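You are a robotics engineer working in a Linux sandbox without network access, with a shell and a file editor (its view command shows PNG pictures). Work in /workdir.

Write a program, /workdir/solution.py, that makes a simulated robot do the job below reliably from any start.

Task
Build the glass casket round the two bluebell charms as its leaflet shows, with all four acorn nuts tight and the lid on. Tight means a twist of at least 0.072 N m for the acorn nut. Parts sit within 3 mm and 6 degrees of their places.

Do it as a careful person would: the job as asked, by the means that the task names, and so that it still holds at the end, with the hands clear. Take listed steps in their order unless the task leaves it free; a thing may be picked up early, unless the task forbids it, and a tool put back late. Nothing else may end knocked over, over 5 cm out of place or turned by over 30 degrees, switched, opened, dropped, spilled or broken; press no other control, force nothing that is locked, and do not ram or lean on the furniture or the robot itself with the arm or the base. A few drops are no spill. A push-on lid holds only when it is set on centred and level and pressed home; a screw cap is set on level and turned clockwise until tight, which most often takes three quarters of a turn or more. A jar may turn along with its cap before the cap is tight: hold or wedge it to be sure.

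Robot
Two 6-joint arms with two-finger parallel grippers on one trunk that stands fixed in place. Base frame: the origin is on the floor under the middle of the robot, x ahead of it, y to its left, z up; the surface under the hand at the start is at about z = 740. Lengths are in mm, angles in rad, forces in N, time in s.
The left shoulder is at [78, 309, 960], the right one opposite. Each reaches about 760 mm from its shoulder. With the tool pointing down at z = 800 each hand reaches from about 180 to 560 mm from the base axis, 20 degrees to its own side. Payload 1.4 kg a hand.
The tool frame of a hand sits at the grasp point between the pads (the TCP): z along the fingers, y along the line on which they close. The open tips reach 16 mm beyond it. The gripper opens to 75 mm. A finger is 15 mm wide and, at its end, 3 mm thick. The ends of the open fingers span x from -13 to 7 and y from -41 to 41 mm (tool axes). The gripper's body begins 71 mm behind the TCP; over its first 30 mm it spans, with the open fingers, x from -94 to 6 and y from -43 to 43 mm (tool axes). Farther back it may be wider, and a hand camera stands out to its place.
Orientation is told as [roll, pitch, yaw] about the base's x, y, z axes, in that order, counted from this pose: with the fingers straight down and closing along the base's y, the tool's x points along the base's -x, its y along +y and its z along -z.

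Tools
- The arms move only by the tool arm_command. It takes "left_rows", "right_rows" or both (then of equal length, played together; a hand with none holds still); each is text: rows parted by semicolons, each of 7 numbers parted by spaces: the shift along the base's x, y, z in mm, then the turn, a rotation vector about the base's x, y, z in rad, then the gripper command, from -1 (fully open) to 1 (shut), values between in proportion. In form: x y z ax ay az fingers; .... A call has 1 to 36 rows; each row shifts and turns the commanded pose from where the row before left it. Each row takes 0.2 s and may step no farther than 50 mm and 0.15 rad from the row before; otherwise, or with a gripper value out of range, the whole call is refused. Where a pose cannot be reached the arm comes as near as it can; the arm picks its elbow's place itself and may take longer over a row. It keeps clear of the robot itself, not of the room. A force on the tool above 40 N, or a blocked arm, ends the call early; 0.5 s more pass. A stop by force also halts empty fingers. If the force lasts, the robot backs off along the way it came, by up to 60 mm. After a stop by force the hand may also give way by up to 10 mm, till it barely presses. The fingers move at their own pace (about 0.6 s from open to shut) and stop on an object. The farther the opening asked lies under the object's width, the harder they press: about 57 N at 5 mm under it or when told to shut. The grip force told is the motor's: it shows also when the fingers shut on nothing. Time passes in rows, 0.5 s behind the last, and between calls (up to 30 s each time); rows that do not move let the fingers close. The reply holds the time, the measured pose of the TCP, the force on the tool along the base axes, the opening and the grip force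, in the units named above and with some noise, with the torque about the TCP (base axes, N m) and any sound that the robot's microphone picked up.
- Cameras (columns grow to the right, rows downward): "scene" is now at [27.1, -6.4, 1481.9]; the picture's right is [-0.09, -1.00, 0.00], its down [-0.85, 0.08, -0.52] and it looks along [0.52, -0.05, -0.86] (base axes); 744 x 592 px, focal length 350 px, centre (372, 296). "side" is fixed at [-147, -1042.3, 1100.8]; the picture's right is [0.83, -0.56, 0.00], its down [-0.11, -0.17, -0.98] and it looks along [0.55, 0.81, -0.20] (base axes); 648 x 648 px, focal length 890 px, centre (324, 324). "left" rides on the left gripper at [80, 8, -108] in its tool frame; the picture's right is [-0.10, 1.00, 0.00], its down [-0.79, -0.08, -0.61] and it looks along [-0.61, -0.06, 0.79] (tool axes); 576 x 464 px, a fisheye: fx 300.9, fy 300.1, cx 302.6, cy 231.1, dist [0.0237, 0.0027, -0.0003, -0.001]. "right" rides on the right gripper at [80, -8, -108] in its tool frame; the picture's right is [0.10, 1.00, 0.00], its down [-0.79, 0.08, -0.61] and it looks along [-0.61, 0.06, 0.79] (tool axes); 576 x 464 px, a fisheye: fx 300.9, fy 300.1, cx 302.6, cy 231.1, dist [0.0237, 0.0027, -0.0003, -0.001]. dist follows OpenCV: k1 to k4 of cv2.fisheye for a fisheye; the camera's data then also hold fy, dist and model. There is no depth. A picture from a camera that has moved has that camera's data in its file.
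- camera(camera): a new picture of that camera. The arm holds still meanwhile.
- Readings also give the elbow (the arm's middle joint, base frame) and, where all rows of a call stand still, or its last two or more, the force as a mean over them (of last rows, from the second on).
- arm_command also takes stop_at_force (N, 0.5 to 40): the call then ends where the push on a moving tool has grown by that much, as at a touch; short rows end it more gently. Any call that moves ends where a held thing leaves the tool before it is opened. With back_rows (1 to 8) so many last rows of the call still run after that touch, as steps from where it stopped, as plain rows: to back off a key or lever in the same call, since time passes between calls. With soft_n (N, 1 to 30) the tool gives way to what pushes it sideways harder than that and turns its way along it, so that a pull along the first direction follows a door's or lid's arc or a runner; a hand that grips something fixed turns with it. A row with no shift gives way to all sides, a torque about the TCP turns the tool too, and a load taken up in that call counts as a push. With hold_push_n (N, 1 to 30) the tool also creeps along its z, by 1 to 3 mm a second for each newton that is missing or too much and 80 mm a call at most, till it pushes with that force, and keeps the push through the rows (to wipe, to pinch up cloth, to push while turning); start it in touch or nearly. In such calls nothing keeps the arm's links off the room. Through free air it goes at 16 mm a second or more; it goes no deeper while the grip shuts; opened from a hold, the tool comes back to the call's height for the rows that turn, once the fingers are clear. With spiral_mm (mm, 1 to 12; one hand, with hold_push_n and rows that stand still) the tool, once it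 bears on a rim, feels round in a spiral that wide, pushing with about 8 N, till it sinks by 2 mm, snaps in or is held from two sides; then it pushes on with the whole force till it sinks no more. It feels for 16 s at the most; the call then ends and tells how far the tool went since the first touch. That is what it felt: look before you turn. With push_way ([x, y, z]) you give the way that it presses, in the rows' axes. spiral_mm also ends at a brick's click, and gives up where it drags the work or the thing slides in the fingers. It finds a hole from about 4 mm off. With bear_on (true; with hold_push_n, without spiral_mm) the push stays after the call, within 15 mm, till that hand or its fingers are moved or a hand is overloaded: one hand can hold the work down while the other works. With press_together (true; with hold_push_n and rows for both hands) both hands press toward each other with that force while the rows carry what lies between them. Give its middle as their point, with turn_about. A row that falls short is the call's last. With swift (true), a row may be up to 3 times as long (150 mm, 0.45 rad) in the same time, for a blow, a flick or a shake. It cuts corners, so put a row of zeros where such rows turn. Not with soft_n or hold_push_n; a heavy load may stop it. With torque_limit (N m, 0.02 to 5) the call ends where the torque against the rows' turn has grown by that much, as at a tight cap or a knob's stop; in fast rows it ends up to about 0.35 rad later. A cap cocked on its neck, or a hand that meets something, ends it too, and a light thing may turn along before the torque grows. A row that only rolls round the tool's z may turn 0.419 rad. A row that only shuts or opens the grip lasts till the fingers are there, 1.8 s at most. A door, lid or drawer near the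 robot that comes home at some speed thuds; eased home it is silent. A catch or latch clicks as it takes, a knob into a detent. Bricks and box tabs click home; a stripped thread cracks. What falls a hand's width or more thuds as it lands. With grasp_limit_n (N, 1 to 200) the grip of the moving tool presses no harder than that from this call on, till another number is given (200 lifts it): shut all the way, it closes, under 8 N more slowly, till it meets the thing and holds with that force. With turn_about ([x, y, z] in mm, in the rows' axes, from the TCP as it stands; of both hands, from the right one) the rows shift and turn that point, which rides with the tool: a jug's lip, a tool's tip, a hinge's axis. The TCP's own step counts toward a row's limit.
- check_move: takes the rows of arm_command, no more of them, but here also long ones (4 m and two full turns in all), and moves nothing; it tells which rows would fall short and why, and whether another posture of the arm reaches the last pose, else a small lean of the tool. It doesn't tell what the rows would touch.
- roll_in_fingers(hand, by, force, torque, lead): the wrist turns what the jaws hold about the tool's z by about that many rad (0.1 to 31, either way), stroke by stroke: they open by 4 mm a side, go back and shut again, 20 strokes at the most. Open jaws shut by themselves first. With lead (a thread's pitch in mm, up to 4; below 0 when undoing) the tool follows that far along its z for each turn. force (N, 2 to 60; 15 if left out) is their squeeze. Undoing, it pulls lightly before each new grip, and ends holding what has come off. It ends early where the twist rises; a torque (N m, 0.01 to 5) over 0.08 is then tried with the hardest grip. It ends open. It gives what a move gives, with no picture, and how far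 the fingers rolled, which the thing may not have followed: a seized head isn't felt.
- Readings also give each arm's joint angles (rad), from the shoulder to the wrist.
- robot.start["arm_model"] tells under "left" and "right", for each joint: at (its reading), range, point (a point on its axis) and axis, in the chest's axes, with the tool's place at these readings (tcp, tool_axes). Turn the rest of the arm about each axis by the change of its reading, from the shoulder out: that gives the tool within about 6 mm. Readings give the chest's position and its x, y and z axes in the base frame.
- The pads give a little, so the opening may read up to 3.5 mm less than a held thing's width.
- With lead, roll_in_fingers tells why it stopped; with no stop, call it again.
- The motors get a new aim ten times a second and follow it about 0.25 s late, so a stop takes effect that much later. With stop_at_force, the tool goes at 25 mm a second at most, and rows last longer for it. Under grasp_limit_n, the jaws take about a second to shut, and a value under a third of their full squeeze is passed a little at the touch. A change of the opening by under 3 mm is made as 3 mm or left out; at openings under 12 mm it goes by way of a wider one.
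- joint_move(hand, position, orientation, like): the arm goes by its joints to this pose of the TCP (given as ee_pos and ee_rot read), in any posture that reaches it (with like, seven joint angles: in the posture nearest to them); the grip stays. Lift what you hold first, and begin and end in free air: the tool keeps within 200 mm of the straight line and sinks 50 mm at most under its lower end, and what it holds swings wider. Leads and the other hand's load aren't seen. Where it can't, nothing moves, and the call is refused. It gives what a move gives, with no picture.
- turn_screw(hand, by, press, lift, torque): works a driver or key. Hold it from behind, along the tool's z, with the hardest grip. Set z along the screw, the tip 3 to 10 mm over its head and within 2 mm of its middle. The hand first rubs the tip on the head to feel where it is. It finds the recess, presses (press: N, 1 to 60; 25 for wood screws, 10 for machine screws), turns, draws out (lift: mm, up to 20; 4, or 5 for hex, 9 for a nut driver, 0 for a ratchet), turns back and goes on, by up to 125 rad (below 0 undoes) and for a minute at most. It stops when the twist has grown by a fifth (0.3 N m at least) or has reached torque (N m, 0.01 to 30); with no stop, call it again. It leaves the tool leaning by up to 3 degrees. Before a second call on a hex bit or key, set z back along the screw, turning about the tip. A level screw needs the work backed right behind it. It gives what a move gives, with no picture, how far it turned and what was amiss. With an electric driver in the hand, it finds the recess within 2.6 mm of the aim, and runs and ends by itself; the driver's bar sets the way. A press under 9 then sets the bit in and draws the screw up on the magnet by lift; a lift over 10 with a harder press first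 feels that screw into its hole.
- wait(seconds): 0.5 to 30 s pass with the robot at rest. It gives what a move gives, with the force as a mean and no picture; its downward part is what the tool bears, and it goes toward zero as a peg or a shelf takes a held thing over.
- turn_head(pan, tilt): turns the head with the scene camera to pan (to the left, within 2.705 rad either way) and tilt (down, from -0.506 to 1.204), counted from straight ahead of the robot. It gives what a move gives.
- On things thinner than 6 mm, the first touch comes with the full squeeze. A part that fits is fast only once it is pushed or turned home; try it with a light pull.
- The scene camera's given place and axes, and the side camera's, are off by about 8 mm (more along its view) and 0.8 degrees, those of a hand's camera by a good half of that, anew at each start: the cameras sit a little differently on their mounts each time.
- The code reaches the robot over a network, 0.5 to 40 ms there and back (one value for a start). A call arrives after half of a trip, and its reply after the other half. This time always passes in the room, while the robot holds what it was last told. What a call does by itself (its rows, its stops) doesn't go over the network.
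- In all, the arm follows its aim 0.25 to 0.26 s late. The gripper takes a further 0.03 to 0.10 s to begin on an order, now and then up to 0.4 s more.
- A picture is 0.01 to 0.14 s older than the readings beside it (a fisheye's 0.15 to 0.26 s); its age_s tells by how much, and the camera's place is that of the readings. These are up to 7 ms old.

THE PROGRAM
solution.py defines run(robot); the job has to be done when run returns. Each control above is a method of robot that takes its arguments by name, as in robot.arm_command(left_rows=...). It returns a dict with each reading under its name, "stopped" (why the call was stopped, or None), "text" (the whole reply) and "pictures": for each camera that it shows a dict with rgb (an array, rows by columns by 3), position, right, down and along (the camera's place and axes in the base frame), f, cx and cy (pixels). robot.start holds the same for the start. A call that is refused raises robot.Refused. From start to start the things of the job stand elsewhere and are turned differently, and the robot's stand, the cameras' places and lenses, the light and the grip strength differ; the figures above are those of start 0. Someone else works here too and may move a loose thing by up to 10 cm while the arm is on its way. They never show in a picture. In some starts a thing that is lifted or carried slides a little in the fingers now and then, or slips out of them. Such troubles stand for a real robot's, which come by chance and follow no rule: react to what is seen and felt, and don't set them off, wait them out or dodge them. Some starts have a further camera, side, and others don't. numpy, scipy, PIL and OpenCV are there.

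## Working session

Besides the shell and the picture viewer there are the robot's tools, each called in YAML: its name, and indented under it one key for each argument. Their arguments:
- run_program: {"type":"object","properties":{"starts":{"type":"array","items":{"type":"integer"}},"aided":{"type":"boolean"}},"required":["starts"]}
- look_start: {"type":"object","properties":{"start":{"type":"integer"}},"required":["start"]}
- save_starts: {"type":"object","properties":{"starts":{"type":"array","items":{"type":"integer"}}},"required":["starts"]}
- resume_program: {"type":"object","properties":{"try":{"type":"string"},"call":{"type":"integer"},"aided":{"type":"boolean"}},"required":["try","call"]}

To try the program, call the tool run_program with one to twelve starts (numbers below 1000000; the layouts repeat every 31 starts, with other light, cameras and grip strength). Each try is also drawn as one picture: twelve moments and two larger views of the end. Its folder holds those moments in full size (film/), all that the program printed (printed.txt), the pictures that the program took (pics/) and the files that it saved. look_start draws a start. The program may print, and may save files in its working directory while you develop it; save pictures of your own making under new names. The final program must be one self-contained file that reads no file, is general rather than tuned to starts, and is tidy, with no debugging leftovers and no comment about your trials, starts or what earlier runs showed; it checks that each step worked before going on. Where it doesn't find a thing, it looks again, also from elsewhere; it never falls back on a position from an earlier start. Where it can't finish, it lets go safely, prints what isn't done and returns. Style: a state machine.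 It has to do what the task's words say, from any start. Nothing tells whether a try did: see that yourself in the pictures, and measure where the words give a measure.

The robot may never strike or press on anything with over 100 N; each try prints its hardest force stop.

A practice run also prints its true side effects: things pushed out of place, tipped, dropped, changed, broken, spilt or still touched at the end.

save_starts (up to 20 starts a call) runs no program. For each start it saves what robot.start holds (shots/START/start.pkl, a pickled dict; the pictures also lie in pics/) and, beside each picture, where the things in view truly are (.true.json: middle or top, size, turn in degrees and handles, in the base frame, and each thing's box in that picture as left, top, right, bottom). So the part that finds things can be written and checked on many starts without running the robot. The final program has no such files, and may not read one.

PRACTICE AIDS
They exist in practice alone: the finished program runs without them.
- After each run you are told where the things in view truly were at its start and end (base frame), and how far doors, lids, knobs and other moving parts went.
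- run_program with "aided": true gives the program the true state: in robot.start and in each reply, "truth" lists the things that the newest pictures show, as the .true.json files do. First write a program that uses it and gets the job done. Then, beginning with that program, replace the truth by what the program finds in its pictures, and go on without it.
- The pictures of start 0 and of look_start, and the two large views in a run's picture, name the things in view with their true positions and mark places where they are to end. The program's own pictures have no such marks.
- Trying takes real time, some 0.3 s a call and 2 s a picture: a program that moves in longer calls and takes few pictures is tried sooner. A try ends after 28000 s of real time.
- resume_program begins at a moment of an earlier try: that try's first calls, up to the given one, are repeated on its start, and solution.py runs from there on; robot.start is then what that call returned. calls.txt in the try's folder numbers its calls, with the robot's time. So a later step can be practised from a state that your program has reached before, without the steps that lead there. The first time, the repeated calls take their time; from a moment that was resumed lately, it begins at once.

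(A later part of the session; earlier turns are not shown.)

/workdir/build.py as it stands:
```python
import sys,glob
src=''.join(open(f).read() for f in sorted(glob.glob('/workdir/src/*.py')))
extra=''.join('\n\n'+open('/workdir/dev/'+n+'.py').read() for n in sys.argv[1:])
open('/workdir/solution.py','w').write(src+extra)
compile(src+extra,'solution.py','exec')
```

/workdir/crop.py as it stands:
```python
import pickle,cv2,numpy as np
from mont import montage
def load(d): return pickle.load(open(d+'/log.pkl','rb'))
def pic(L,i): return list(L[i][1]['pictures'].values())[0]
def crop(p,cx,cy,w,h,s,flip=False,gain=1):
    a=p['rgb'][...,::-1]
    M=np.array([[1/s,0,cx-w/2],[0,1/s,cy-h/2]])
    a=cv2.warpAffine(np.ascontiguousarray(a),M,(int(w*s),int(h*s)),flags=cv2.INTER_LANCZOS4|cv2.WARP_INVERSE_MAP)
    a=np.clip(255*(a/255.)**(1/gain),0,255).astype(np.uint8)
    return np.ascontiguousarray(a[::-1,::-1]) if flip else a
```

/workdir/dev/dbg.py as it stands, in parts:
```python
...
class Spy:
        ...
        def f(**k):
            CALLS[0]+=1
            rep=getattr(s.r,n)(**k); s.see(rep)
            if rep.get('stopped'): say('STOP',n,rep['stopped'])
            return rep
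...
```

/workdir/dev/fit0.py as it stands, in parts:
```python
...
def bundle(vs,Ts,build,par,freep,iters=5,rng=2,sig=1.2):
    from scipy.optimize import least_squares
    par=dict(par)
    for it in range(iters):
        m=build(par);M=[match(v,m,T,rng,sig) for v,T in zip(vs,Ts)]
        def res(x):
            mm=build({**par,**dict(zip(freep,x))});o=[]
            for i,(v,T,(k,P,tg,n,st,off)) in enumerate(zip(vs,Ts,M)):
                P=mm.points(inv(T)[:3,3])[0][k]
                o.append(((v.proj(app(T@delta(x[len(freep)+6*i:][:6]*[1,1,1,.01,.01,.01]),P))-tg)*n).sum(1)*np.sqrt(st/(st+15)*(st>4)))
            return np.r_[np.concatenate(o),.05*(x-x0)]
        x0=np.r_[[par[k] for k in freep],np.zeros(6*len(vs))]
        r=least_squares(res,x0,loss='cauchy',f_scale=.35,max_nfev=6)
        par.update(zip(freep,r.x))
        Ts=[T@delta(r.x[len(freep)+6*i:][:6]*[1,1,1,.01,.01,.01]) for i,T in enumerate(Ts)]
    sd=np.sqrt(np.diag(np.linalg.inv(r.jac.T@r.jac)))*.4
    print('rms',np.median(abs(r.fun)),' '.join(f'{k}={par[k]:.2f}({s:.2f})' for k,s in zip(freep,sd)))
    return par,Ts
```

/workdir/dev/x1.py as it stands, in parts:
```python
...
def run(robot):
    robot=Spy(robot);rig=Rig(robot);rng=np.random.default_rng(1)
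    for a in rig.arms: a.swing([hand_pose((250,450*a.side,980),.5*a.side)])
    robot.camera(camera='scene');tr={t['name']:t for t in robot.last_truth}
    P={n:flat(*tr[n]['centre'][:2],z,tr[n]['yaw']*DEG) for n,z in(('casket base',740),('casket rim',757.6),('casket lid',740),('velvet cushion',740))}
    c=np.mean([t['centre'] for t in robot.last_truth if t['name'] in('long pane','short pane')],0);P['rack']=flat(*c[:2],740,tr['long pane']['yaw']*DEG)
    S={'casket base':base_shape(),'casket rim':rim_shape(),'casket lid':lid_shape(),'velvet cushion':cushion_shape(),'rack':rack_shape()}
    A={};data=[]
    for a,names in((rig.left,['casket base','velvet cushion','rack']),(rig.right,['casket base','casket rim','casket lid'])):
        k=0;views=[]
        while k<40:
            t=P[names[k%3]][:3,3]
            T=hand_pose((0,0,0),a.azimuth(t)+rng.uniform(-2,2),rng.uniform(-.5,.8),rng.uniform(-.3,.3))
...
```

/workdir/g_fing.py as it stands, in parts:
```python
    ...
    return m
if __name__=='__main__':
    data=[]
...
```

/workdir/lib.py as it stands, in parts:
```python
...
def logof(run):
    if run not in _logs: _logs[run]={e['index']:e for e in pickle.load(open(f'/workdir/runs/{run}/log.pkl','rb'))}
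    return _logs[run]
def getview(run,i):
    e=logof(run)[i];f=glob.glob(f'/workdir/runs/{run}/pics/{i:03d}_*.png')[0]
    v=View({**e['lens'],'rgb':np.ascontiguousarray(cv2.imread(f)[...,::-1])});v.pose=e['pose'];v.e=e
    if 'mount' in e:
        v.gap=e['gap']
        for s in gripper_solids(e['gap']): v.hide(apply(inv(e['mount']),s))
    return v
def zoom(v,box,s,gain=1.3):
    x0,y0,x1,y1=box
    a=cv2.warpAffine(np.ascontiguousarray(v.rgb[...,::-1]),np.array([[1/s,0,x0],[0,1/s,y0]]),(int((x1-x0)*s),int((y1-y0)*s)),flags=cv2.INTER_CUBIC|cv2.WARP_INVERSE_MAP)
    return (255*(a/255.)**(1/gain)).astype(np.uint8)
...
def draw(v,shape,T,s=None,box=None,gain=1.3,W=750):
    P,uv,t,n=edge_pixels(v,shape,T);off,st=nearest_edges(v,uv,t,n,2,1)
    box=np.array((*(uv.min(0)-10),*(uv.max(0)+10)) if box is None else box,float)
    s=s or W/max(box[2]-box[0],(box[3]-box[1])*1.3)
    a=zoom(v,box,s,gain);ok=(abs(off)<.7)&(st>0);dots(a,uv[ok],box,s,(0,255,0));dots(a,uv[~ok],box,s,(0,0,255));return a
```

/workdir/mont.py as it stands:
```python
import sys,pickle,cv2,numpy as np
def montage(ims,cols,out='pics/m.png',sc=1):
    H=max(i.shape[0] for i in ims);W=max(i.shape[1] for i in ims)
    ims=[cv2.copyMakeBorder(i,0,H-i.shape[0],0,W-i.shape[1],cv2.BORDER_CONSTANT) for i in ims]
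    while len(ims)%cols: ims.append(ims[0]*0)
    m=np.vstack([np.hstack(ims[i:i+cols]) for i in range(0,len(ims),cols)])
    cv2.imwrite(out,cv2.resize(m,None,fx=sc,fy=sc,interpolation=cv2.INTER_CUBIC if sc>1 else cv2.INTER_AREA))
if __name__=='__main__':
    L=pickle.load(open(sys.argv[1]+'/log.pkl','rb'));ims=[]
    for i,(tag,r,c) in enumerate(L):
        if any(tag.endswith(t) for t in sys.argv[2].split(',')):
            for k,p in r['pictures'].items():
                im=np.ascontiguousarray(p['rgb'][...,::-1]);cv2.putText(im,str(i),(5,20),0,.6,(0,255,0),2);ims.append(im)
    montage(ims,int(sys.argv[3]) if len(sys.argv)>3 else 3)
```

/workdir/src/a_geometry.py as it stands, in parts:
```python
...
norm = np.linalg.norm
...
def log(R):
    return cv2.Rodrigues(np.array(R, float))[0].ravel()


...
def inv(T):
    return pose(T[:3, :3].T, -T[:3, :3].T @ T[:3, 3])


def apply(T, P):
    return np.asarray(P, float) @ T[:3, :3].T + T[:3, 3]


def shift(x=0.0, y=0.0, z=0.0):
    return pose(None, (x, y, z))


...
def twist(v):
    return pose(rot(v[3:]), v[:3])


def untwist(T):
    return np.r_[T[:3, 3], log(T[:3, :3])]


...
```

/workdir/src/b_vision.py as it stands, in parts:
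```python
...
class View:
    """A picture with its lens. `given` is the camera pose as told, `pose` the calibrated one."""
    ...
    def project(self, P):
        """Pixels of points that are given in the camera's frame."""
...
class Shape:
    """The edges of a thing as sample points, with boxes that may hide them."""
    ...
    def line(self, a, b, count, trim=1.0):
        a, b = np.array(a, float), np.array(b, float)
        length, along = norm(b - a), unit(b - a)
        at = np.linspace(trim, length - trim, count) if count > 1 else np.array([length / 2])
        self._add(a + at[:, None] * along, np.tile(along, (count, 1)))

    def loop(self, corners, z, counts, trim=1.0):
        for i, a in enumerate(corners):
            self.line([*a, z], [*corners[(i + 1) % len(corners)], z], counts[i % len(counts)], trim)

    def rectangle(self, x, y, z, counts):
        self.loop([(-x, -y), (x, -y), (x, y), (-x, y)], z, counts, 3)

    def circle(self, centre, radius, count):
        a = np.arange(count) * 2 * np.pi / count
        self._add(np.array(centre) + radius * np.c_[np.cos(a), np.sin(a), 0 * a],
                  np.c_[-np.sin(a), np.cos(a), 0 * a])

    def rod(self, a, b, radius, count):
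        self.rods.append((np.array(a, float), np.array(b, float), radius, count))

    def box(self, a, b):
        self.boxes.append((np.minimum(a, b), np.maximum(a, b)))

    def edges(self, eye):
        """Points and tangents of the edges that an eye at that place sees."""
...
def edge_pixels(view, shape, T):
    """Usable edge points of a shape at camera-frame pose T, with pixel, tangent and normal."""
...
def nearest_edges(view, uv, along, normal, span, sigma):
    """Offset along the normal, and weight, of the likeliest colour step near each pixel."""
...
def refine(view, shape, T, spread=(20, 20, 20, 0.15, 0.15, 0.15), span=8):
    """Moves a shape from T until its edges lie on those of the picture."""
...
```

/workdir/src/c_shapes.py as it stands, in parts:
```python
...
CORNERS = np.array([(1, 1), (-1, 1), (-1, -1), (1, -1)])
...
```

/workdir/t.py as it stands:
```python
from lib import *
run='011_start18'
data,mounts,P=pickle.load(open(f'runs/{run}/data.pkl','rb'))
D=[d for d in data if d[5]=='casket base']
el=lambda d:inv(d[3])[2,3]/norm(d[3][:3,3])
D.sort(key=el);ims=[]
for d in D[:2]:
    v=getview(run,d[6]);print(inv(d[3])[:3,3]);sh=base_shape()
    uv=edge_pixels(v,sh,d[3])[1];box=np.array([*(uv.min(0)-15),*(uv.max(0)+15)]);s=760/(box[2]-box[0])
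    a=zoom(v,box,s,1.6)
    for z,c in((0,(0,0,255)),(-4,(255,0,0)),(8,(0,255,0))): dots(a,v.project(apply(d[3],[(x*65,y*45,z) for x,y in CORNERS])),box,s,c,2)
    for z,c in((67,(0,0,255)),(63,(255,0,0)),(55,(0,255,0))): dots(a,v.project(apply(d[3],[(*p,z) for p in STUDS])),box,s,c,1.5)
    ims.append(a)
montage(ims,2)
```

View /workdir/pics/m.png

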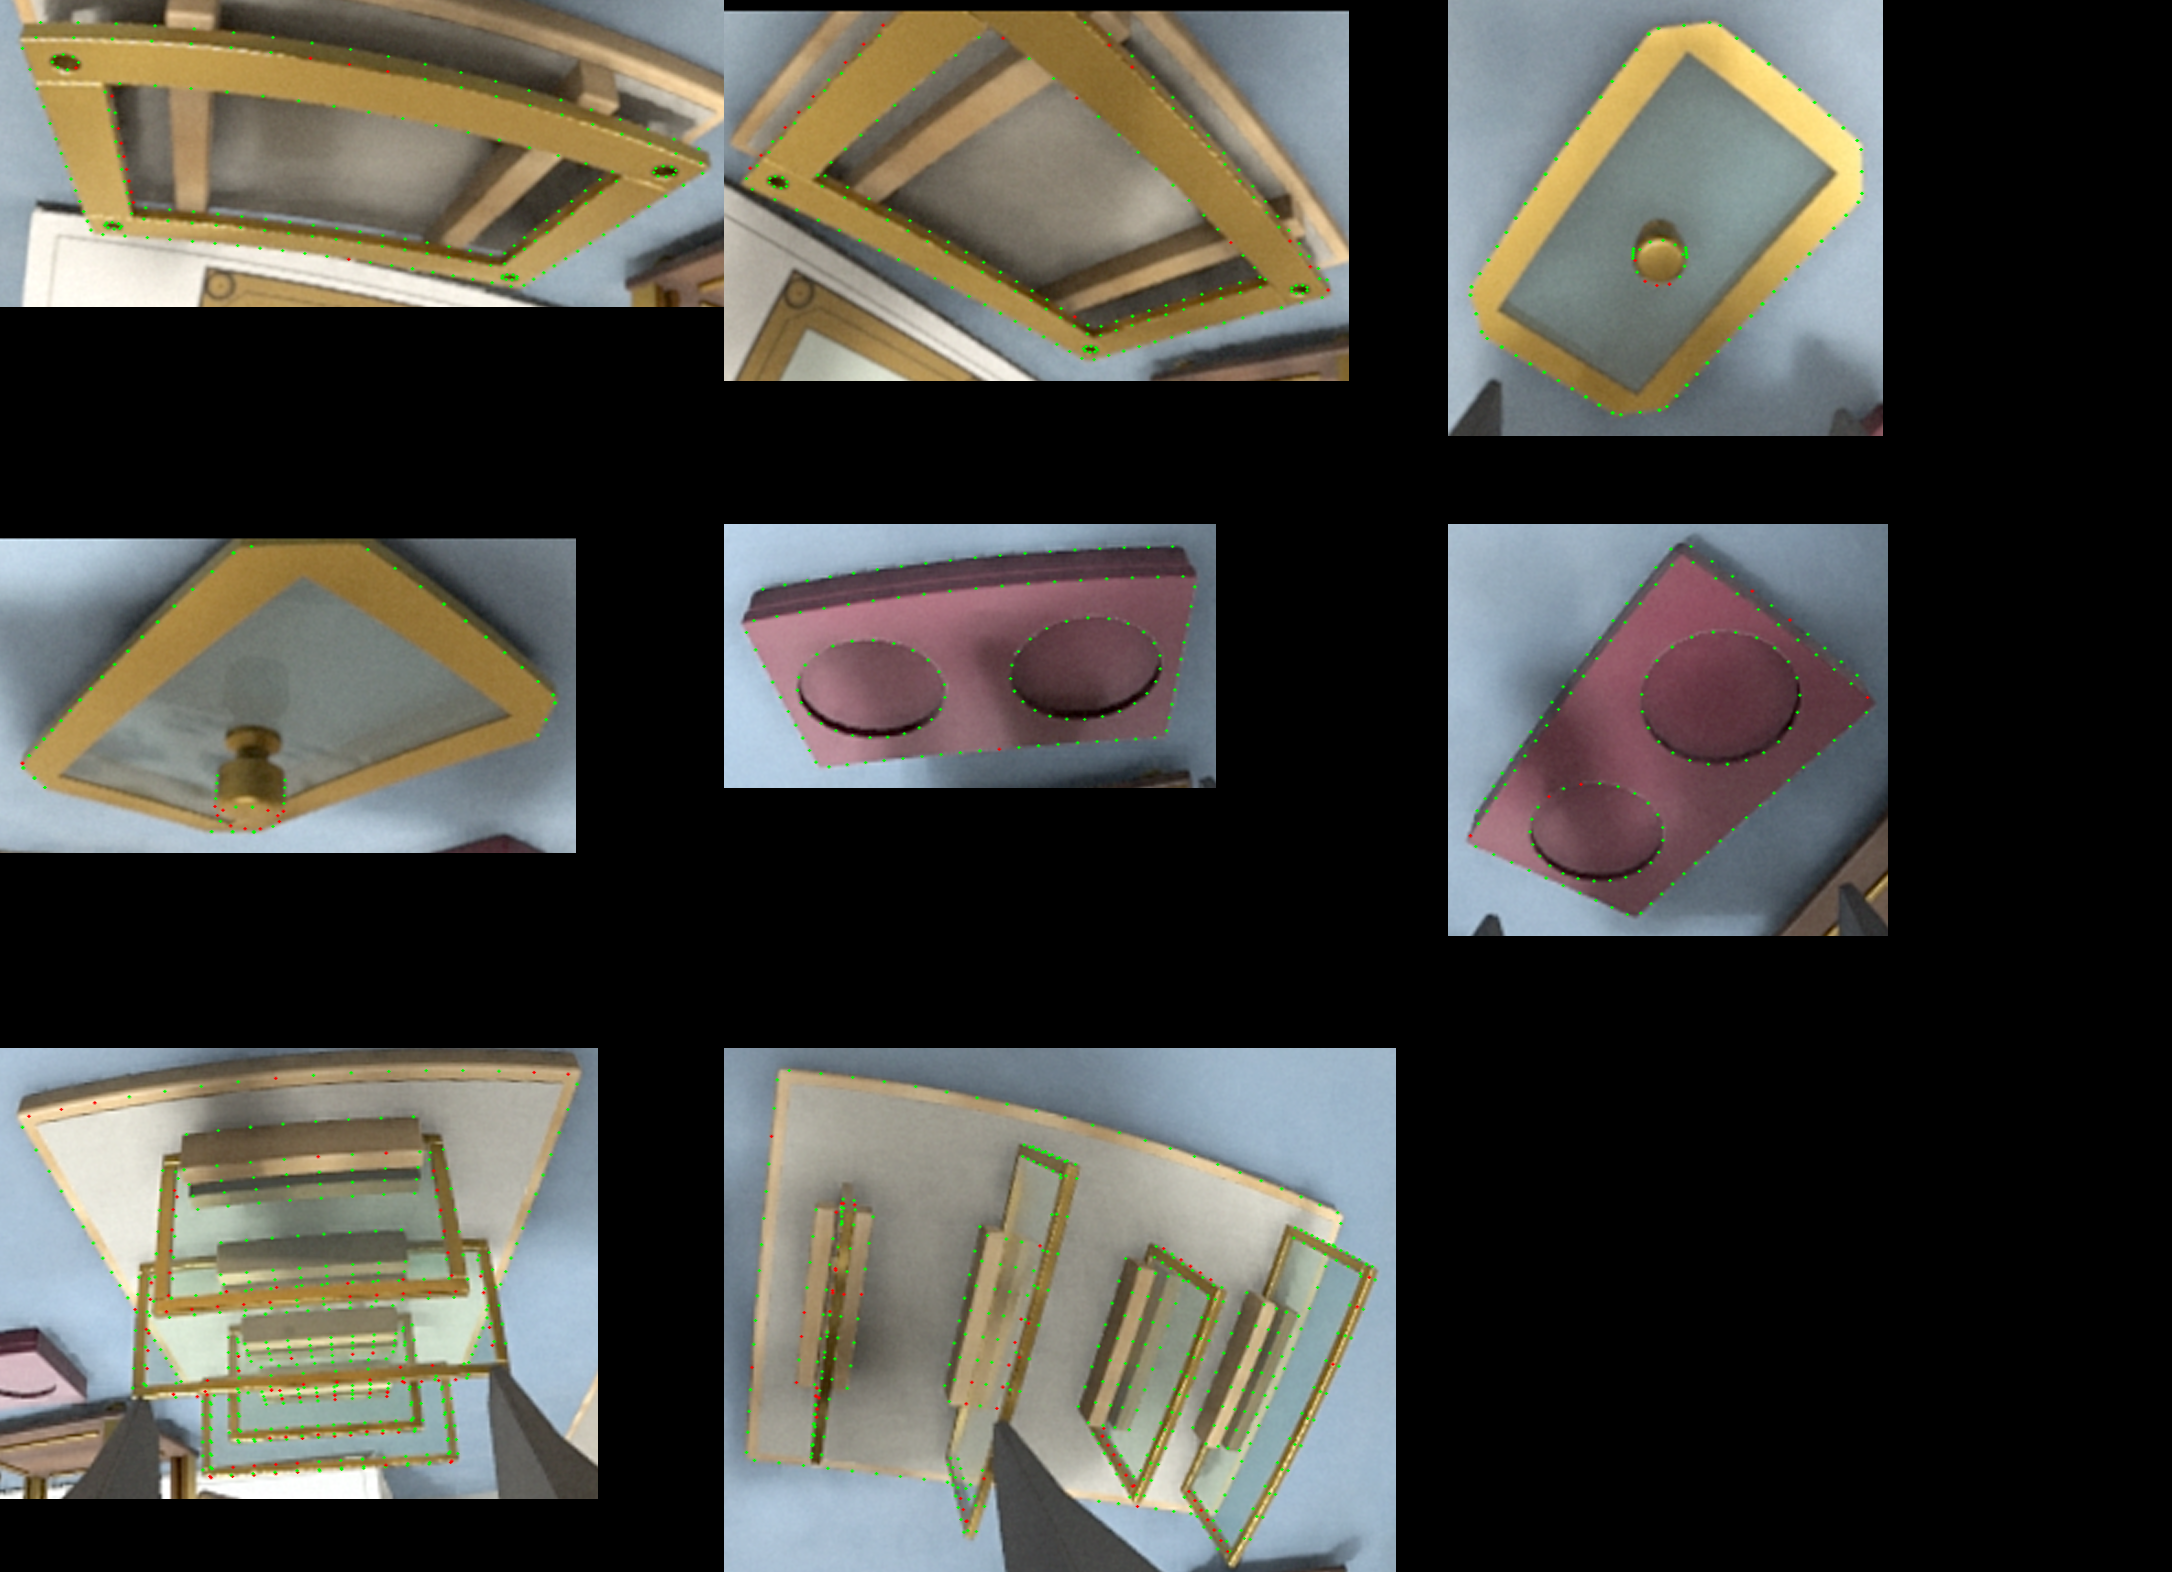

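```bash
cd /workdir && ls runs/011_start18/pics | sed -n 9,16p; head -8 runs/011_start18/calls.txt | cut -c1-150; python3 -c "
import pickle;print([e['index'] for e in pickle.load(open('runs/011_start18/log.pkl','rb'))][:8])"; ls runs/011_start18/pics | wc -l;  ls runs/011_start18/pics | tail -3
```

```text
004_scene.json
004_scene.png
007_left.json
007_left.png
010_left.json
010_left.png
012_left.json
012_left.png
1 2.6 s arm_command
2 5.1 s arm_command
3 5.1 s camera
4 10.7 s arm_command
5 10.7 s camera
6 17.0 s arm_command
7 17.1 s camera
8 20.4 s arm_command
[5, 7, 9, 11, 13, 15, 17, 19]
170
196_right.png
198_right.json
198_right.png
```

```bash
cd /workdir && python3 - <<'E'
s=open('lib.py').read()
s=s.replace("f=glob.glob(f'/workdir/runs/{run}/pics/{i:03d}_*.png')[0]","f=picfile(run,i)")
s=s.replace("def getview","""def picfile(run,i):
    calls=[l.split() for l in open(f'/workdir/runs/{run}/calls.txt')];cams=[int(c[0]) for c in calls if 'camera' in c]
    fs=sorted([f for f in glob.glob(f'/workdir/runs/{run}/pics/*.png') if int(os.path.basename(f).split('_')[0])>0],key=lambda f:int(os.path.basename(f).split('_')[0]))
    if len(fs)==len(cams): return fs[cams.index(i)]
    p=logof(run)[i]['lens']['position']
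    return min(fs,key=lambda f:norm(np.array(json.load(open(f[:-4]+'.json')).get('position',(0,0,0)))-p))
def getview""")
open('lib.py','w').write(s)
E
python3 t.py
```

```text
[-31.97 193.69 156.88]
[-185.83   -9.91  151.28]
```

View /workdir/pics/m.png

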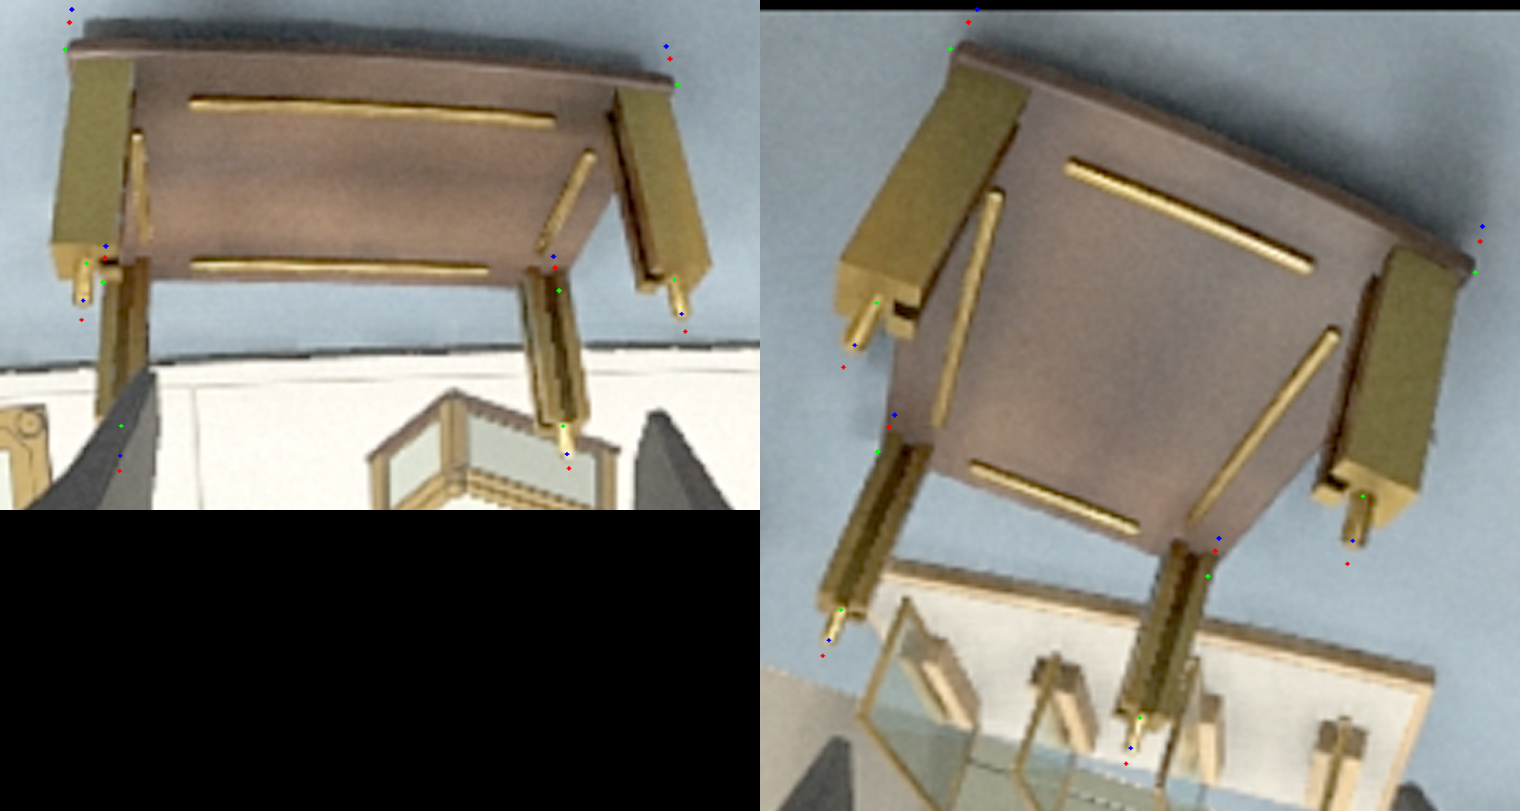

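```bash
cd /workdir && cat > bund.py <<'E'
from lib import *
def bundle(vs,Ts,build,par,freep,iters=5,rng=2,sig=1.2):
    par=dict(par);Ts=list(Ts);n=len(freep)
    def pts(sh,T,idx=None):
        b=sh.boxes;sh.boxes=[];P,_=sh.edges(inv(T)[:3,3]);sh.boxes=b;return P
    for it in range(iters):
        sh=build(par);shs=[build({**par,k:par[k]+.01}) for k in freep];H=np.eye(n)*.3;g=np.zeros(n);rs=[]
        for i,v in enumerate(vs):
            f=refine(v,sh,Ts[i],span=3);T=Ts[i]=f.T
            P,uv,t,nr=edge_pixels(v,sh,T);off,st=nearest_edges(v,uv,t,nr,rng,sig);A=pts(sh,T)
            idx=np.argmin(((P[:,None]-A[None])**2).sum(2),1)
            J=np.array([((v.project(apply(T,pts(s,T)[idx]))-uv)*nr).sum(1)/.01 for s in shs]).T
            K=np.array([((v.project(apply(T@twist(e),P))-uv)*nr).sum(1)/e.sum() for e in np.diag([.01]*3+[1e-4]*3)]).T
            w=np.sqrt(st/(1+(off/(.4*sig))**2))[:,None];J=J*w;K=K*w;r=off*w[:,0]
            Q=np.linalg.qr(K)[0];J=J-Q@(Q.T@J);H+=J.T@J;g+=J.T@r;rs.append(f.score)
        for k,d in zip(freep,np.linalg.solve(H,g)): par[k]+=1.5*d
    sd=np.sqrt(np.diag(np.linalg.inv(H)))*.4
    print('score',np.mean(rs).round(3),' '.join(f'{k}={par[k]:.2f}({s:.2f})' for k,s in zip(freep,sd)));return par,Ts
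def base(g):
    shape=Shape();F,H=g['F'],g['H']
    shape.box((-g['hx'],-g['hy'],g['z0']),(g['hx'],g['hy'],g['z1']));shape.rectangle(g['hx'],g['hy'],g['z1'],(20,14));shape.rectangle(g['hx'],g['hy'],g['z0'],(20,14))
    o,i,s,d=g['o'],g['i'],g['s'],g['d']
    sec=np.array([(o,o),(-i,o),(-i,s),(-d,s),(-d,-s),(-i,-s),(-i,-i),(-s,-i),(-s,-d),(s,-d),(s,-i),(o,-i)])
    for sign in CORNERS:
        c=sign*(g['px'],g['py']);out=c+sec*sign;stud=sign*(g['qx'],g['qy'])
        shape.loop(out,H,(5,2,1,1,1,2,2,1,1,1,2,5),1.2)
        for j in(0,1,2,5,6,7,10,11): shape.line([*out[j],F],[*out[j],H],9,3)
        shape.line([*out[0],F],[*out[1],F],3,2);shape.line([*out[0],F],[*out[11],F],3,2)
        for a,b in(((-d,-d),(o,o)),((-i,s),(o,o)),((s,-i),(o,o)),((-i,-i),(-s,-s))): shape.box([*(c+sign*a),F],[*(c+sign*b),H])
        shape.rod([*stud,H+2],[*stud,65],g['r'],4);shape.box([*(stud-1.2),H],[*(stud+1.2),g['top']-.2]);shape.circle([*stud,g['top']],g['rt'],6)
    for sign in(1,-1):
        shape.rod((-35,sign*g['ry'],g['rz']),(35,sign*g['ry'],g['rz']),g['rr'],14);shape.rod((sign*g['rx'],-17,g['rz']),(sign*g['rx'],17,g['rz']),g['rr'],8)
    return shape
def rim(g):
    shape=Shape()
    for z in(g['z0'],4):
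        shape.rectangle(g['hx'],g['hy'],z,(20,14));shape.rectangle(g['ix'],g['iy'],z,(16,10))
    for s in(1,-1):
        shape.box((-g['hx'],s*g['iy'],g['z0']),(g['hx'],s*g['hy'],4));shape.box((s*g['ix'],-g['hy'],g['z0']),(s*g['hx'],g['hy'],4))
    for c in CORNERS: shape.circle([*(c*(g['px'],g['py'])),4],g['r'],8)
    return shape
def lid(g):
    shape=Shape();x,y,c=g['hx'],g['hy'],g['c']
    out=[(c-x,-y),(x-c,-y),(x,c-y),(x,y-c),(x-c,y),(c-x,y),(-x,y-c),(-x,c-y)]
    shape.loop(out,g['z1'],(18,3,10,3),1.5);shape.loop(out,g['z0'],(18,3,10,3),1.5);shape.rectangle(g['ix'],g['iy'],g['z1'],(16,10))
    shape.box((c-x,-y,g['z0']),(x-c,y,g['z1']-.1));shape.box((-x,c-y,g['z0']),(x,y-c,g['z1']-.1))
    shape.box((-4.5,-4.5,16),(4.5,4.5,g['kz']-.5));shape.rod((0,0,18),(0,0,23),g['kr'],5);shape.circle((0,0,g['kz']),g['kt'],12)
    return shape
def cushion(g):
    shape=Shape();x,y=g['hx'],g['hy']
    shape.rectangle(x,y,12,(18,10));shape.rectangle(g['bx'],g['by'],g['z0'],(18,10));shape.box((-x,-y,7),(x,y,12));shape.box((-g['bx'],-g['by'],g['z0']),(g['bx'],g['by'],8))
    for s in(1,-1): shape.circle((s*g['ax'],0,12),g['r'],24);shape.circle((s*g['ax'],0,g['zr']),g['r'],24);shape.box((s*(g['ax']+g['r']),-y,0),(s*x,y,12));shape.box((-x,s*g['r'],7),(x,s*y,12))
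    return shape
if __name__=='__main__':
  ims=[]
  for nm,b,g,fix,dz in(('casket base',base,dict(hx=65,hy=45,z0=8,z1=11,F=11,H=58,o=6,i=6,s=1.9,d=2.6,px=57,py=37,qx=57,qy=37,r=2,rt=1.7,top=67,rx=50.7,ry=30.8,rz=12.8,rr=.85),('px','H'),-3),
    ('casket rim',rim,dict(hx=64,hy=44,ix=51,iy=31,z0=.5,px=57,py=37,r=2.35),('px',),-.6),
    ('casket lid',lid,dict(hx=56,hy=36,c=11,z1=8,z0=5,ix=46,iy=26,kr=7,kt=6.3,kz=25),('hx','z1'),0),
    ('velvet cushion',cushion,dict(hx=49,hy=29,bx=48.5,by=28.5,z0=1,ax=26.2,r=18.2,zr=9),('hx','zr'),0)):
    vs=[];Ts=[]
    for run in('011_start8','011_start18'):
        for d in pickle.load(open(f'runs/{run}/data.pkl','rb'))[0]:
            if d[5]==nm: vs.append(getview(run,d[6]));Ts.append(d[3]@shift(z=dz))
    vs,Ts=vs[::2],Ts[::2];T0=list(Ts);fr=[k for k in g if k not in fix]
    g,Ts=bundle(vs,Ts,b,g,fr,6,3,2);g,Ts=bundle(vs,Ts,b,g,fr,6,2,1)
    print(len(vs),'shift',np.mean([untwist(inv(a)@c) for a,c in zip(T0,Ts)],0))
    k=int(np.argmin([inv(T)[2,3] for T in Ts]));ims.append(draw(vs[k],b(g),Ts[k]))
  montage(ims,2)
E
time python3 bund.py
```

```text
score 0.494 hx=64.75(0.02) hy=44.85(0.02) z0=7.95(0.06) z1=11.62(0.03) F=11.40(0.73) o=5.94(0.01) i=6.05(0.01) s=1.91(0.01) d=2.58(0.03) py=37.08(0.01) qx=56.98(0.02) qy=37.04(0.02) r=1.95(0.01) rt=0.86(0.02) top=67.27(0.03) rx=50.74(0.02) ry=30.89(0.01) rz=12.86(0.03) rr=0.70(0.01)
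score 0.5 hx=64.72(0.02) hy=44.80(0.02) z0=7.75(0.06) z1=11.61(0.03) F=11.40(0.73) o=5.95(0.02) i=6.02(0.01) s=1.90(0.01) d=2.58(0.04) py=37.07(0.01) qx=57.00(0.02) qy=37.06(0.02) r=2.02(0.01) rt=0.85(0.02) top=67.17(0.04) rx=50.59(0.02) ry=30.73(0.02) rz=12.67(0.03) rr=0.88(0.01)
29 shift [-0.01 -0.01  0.02 -0.    0.    0.  ]
score 0.544 hx=63.82(0.04) hy=43.84(0.05) ix=51.12(0.03) iy=31.05(0.04) z0=2.75(0.05) py=37.03(0.05) r=2.46(0.02)
score 0.64 hx=63.84(0.48) hy=43.90(0.33) ix=51.07(0.38) iy=31.03(0.23) z0=4.00(0.03) py=37.01(0.73) r=2.46(0.73)
16 shift [ 0.05 -0.24  0.22 -0.    0.    0.  ]
score 0.714 hy=36.05(0.02) c=11.06(0.03) z0=8.01(0.04) ix=45.85(0.73) iy=25.87(0.73) kr=7.00(0.03) kt=5.61(0.03) kz=24.03(0.08)
score 0.715 hy=36.04(0.03) c=11.06(0.03) z0=8.00(0.04) ix=45.85(0.73) iy=25.87(0.73) kr=7.00(0.03) kt=5.57(0.03) kz=23.89(0.09)
18 shift [-0.04 -0.05 -0.06 -0.    0.   -0.  ]
score 0.488 hy=28.97(0.05) bx=48.50(0.73) by=28.30(0.09) z0=0.14(0.17) ax=26.20(0.03) r=18.37(0.02)
score 0.488 hy=28.92(0.05) bx=48.50(0.73) by=28.37(0.10) z0=0.31(0.19) ax=26.19(0.03) r=18.44(0.03)
17 shift [-0.02 -0.07  0.4  -0.01  0.   -0.  ]
real	0m20.934s
user	0m20.450s
sys	0m0.272s
```

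View /workdir/pics/m.png

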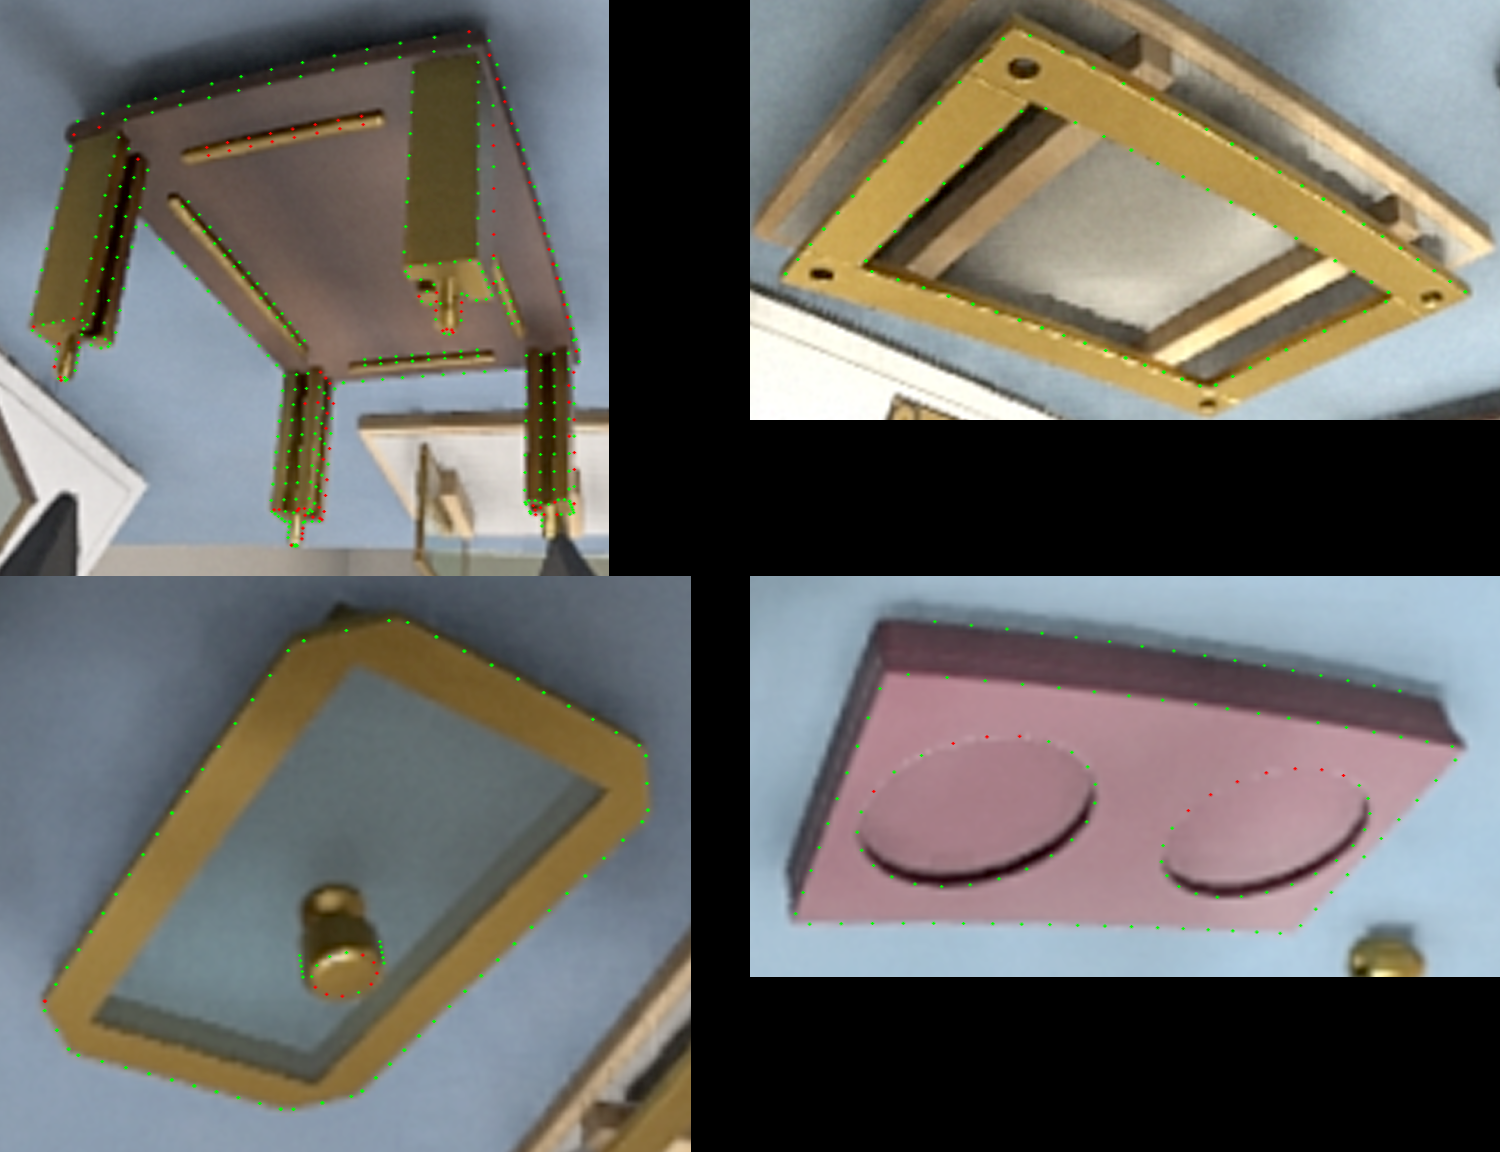

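```bash
cd /workdir
cat > t.py <<'E'
from lib import *
from crop import load,pic
L=load('runs/005_start3');ims=[]
print([(i,L[i][0]) for i in range(54,76) if L[i][0].startswith('cam')])
for i in [i for i in range(54,76) if L[i][0].startswith('cam_r')]:
    v=View(pic(L,i));a=v.image;b=(a[...,0]-a[...,2])/(a.sum(2)+30)
    n,l,st,c=cv2.connectedComponentsWithStats((b>.17).astype(np.uint8))
    k=[j for j in range(1,n) if 250<st[j,4]<6000 and max(st[j,2:4])<130]
    if not k: continue
    j=min(k,key=lambda j:norm(c[j]-(290,190)));w=40 if i<69 else 75
    ims.append(zoom(v,(*(c[j]-w),*(c[j]+w)),190/w))
montage(ims,4)
E
python3 t.py
```

```text
[(56, 'cam_rightnut'), (58, 'cam_rightnut'), (60, 'cam_rightnut'), (62, 'cam_rightnut'), (65, 'cam_rightnut'), (67, 'cam_rightnut'), (70, 'cam_rightcharm'), (72, 'cam_rightcharm'), (74, 'cam_rightcharm')]
```

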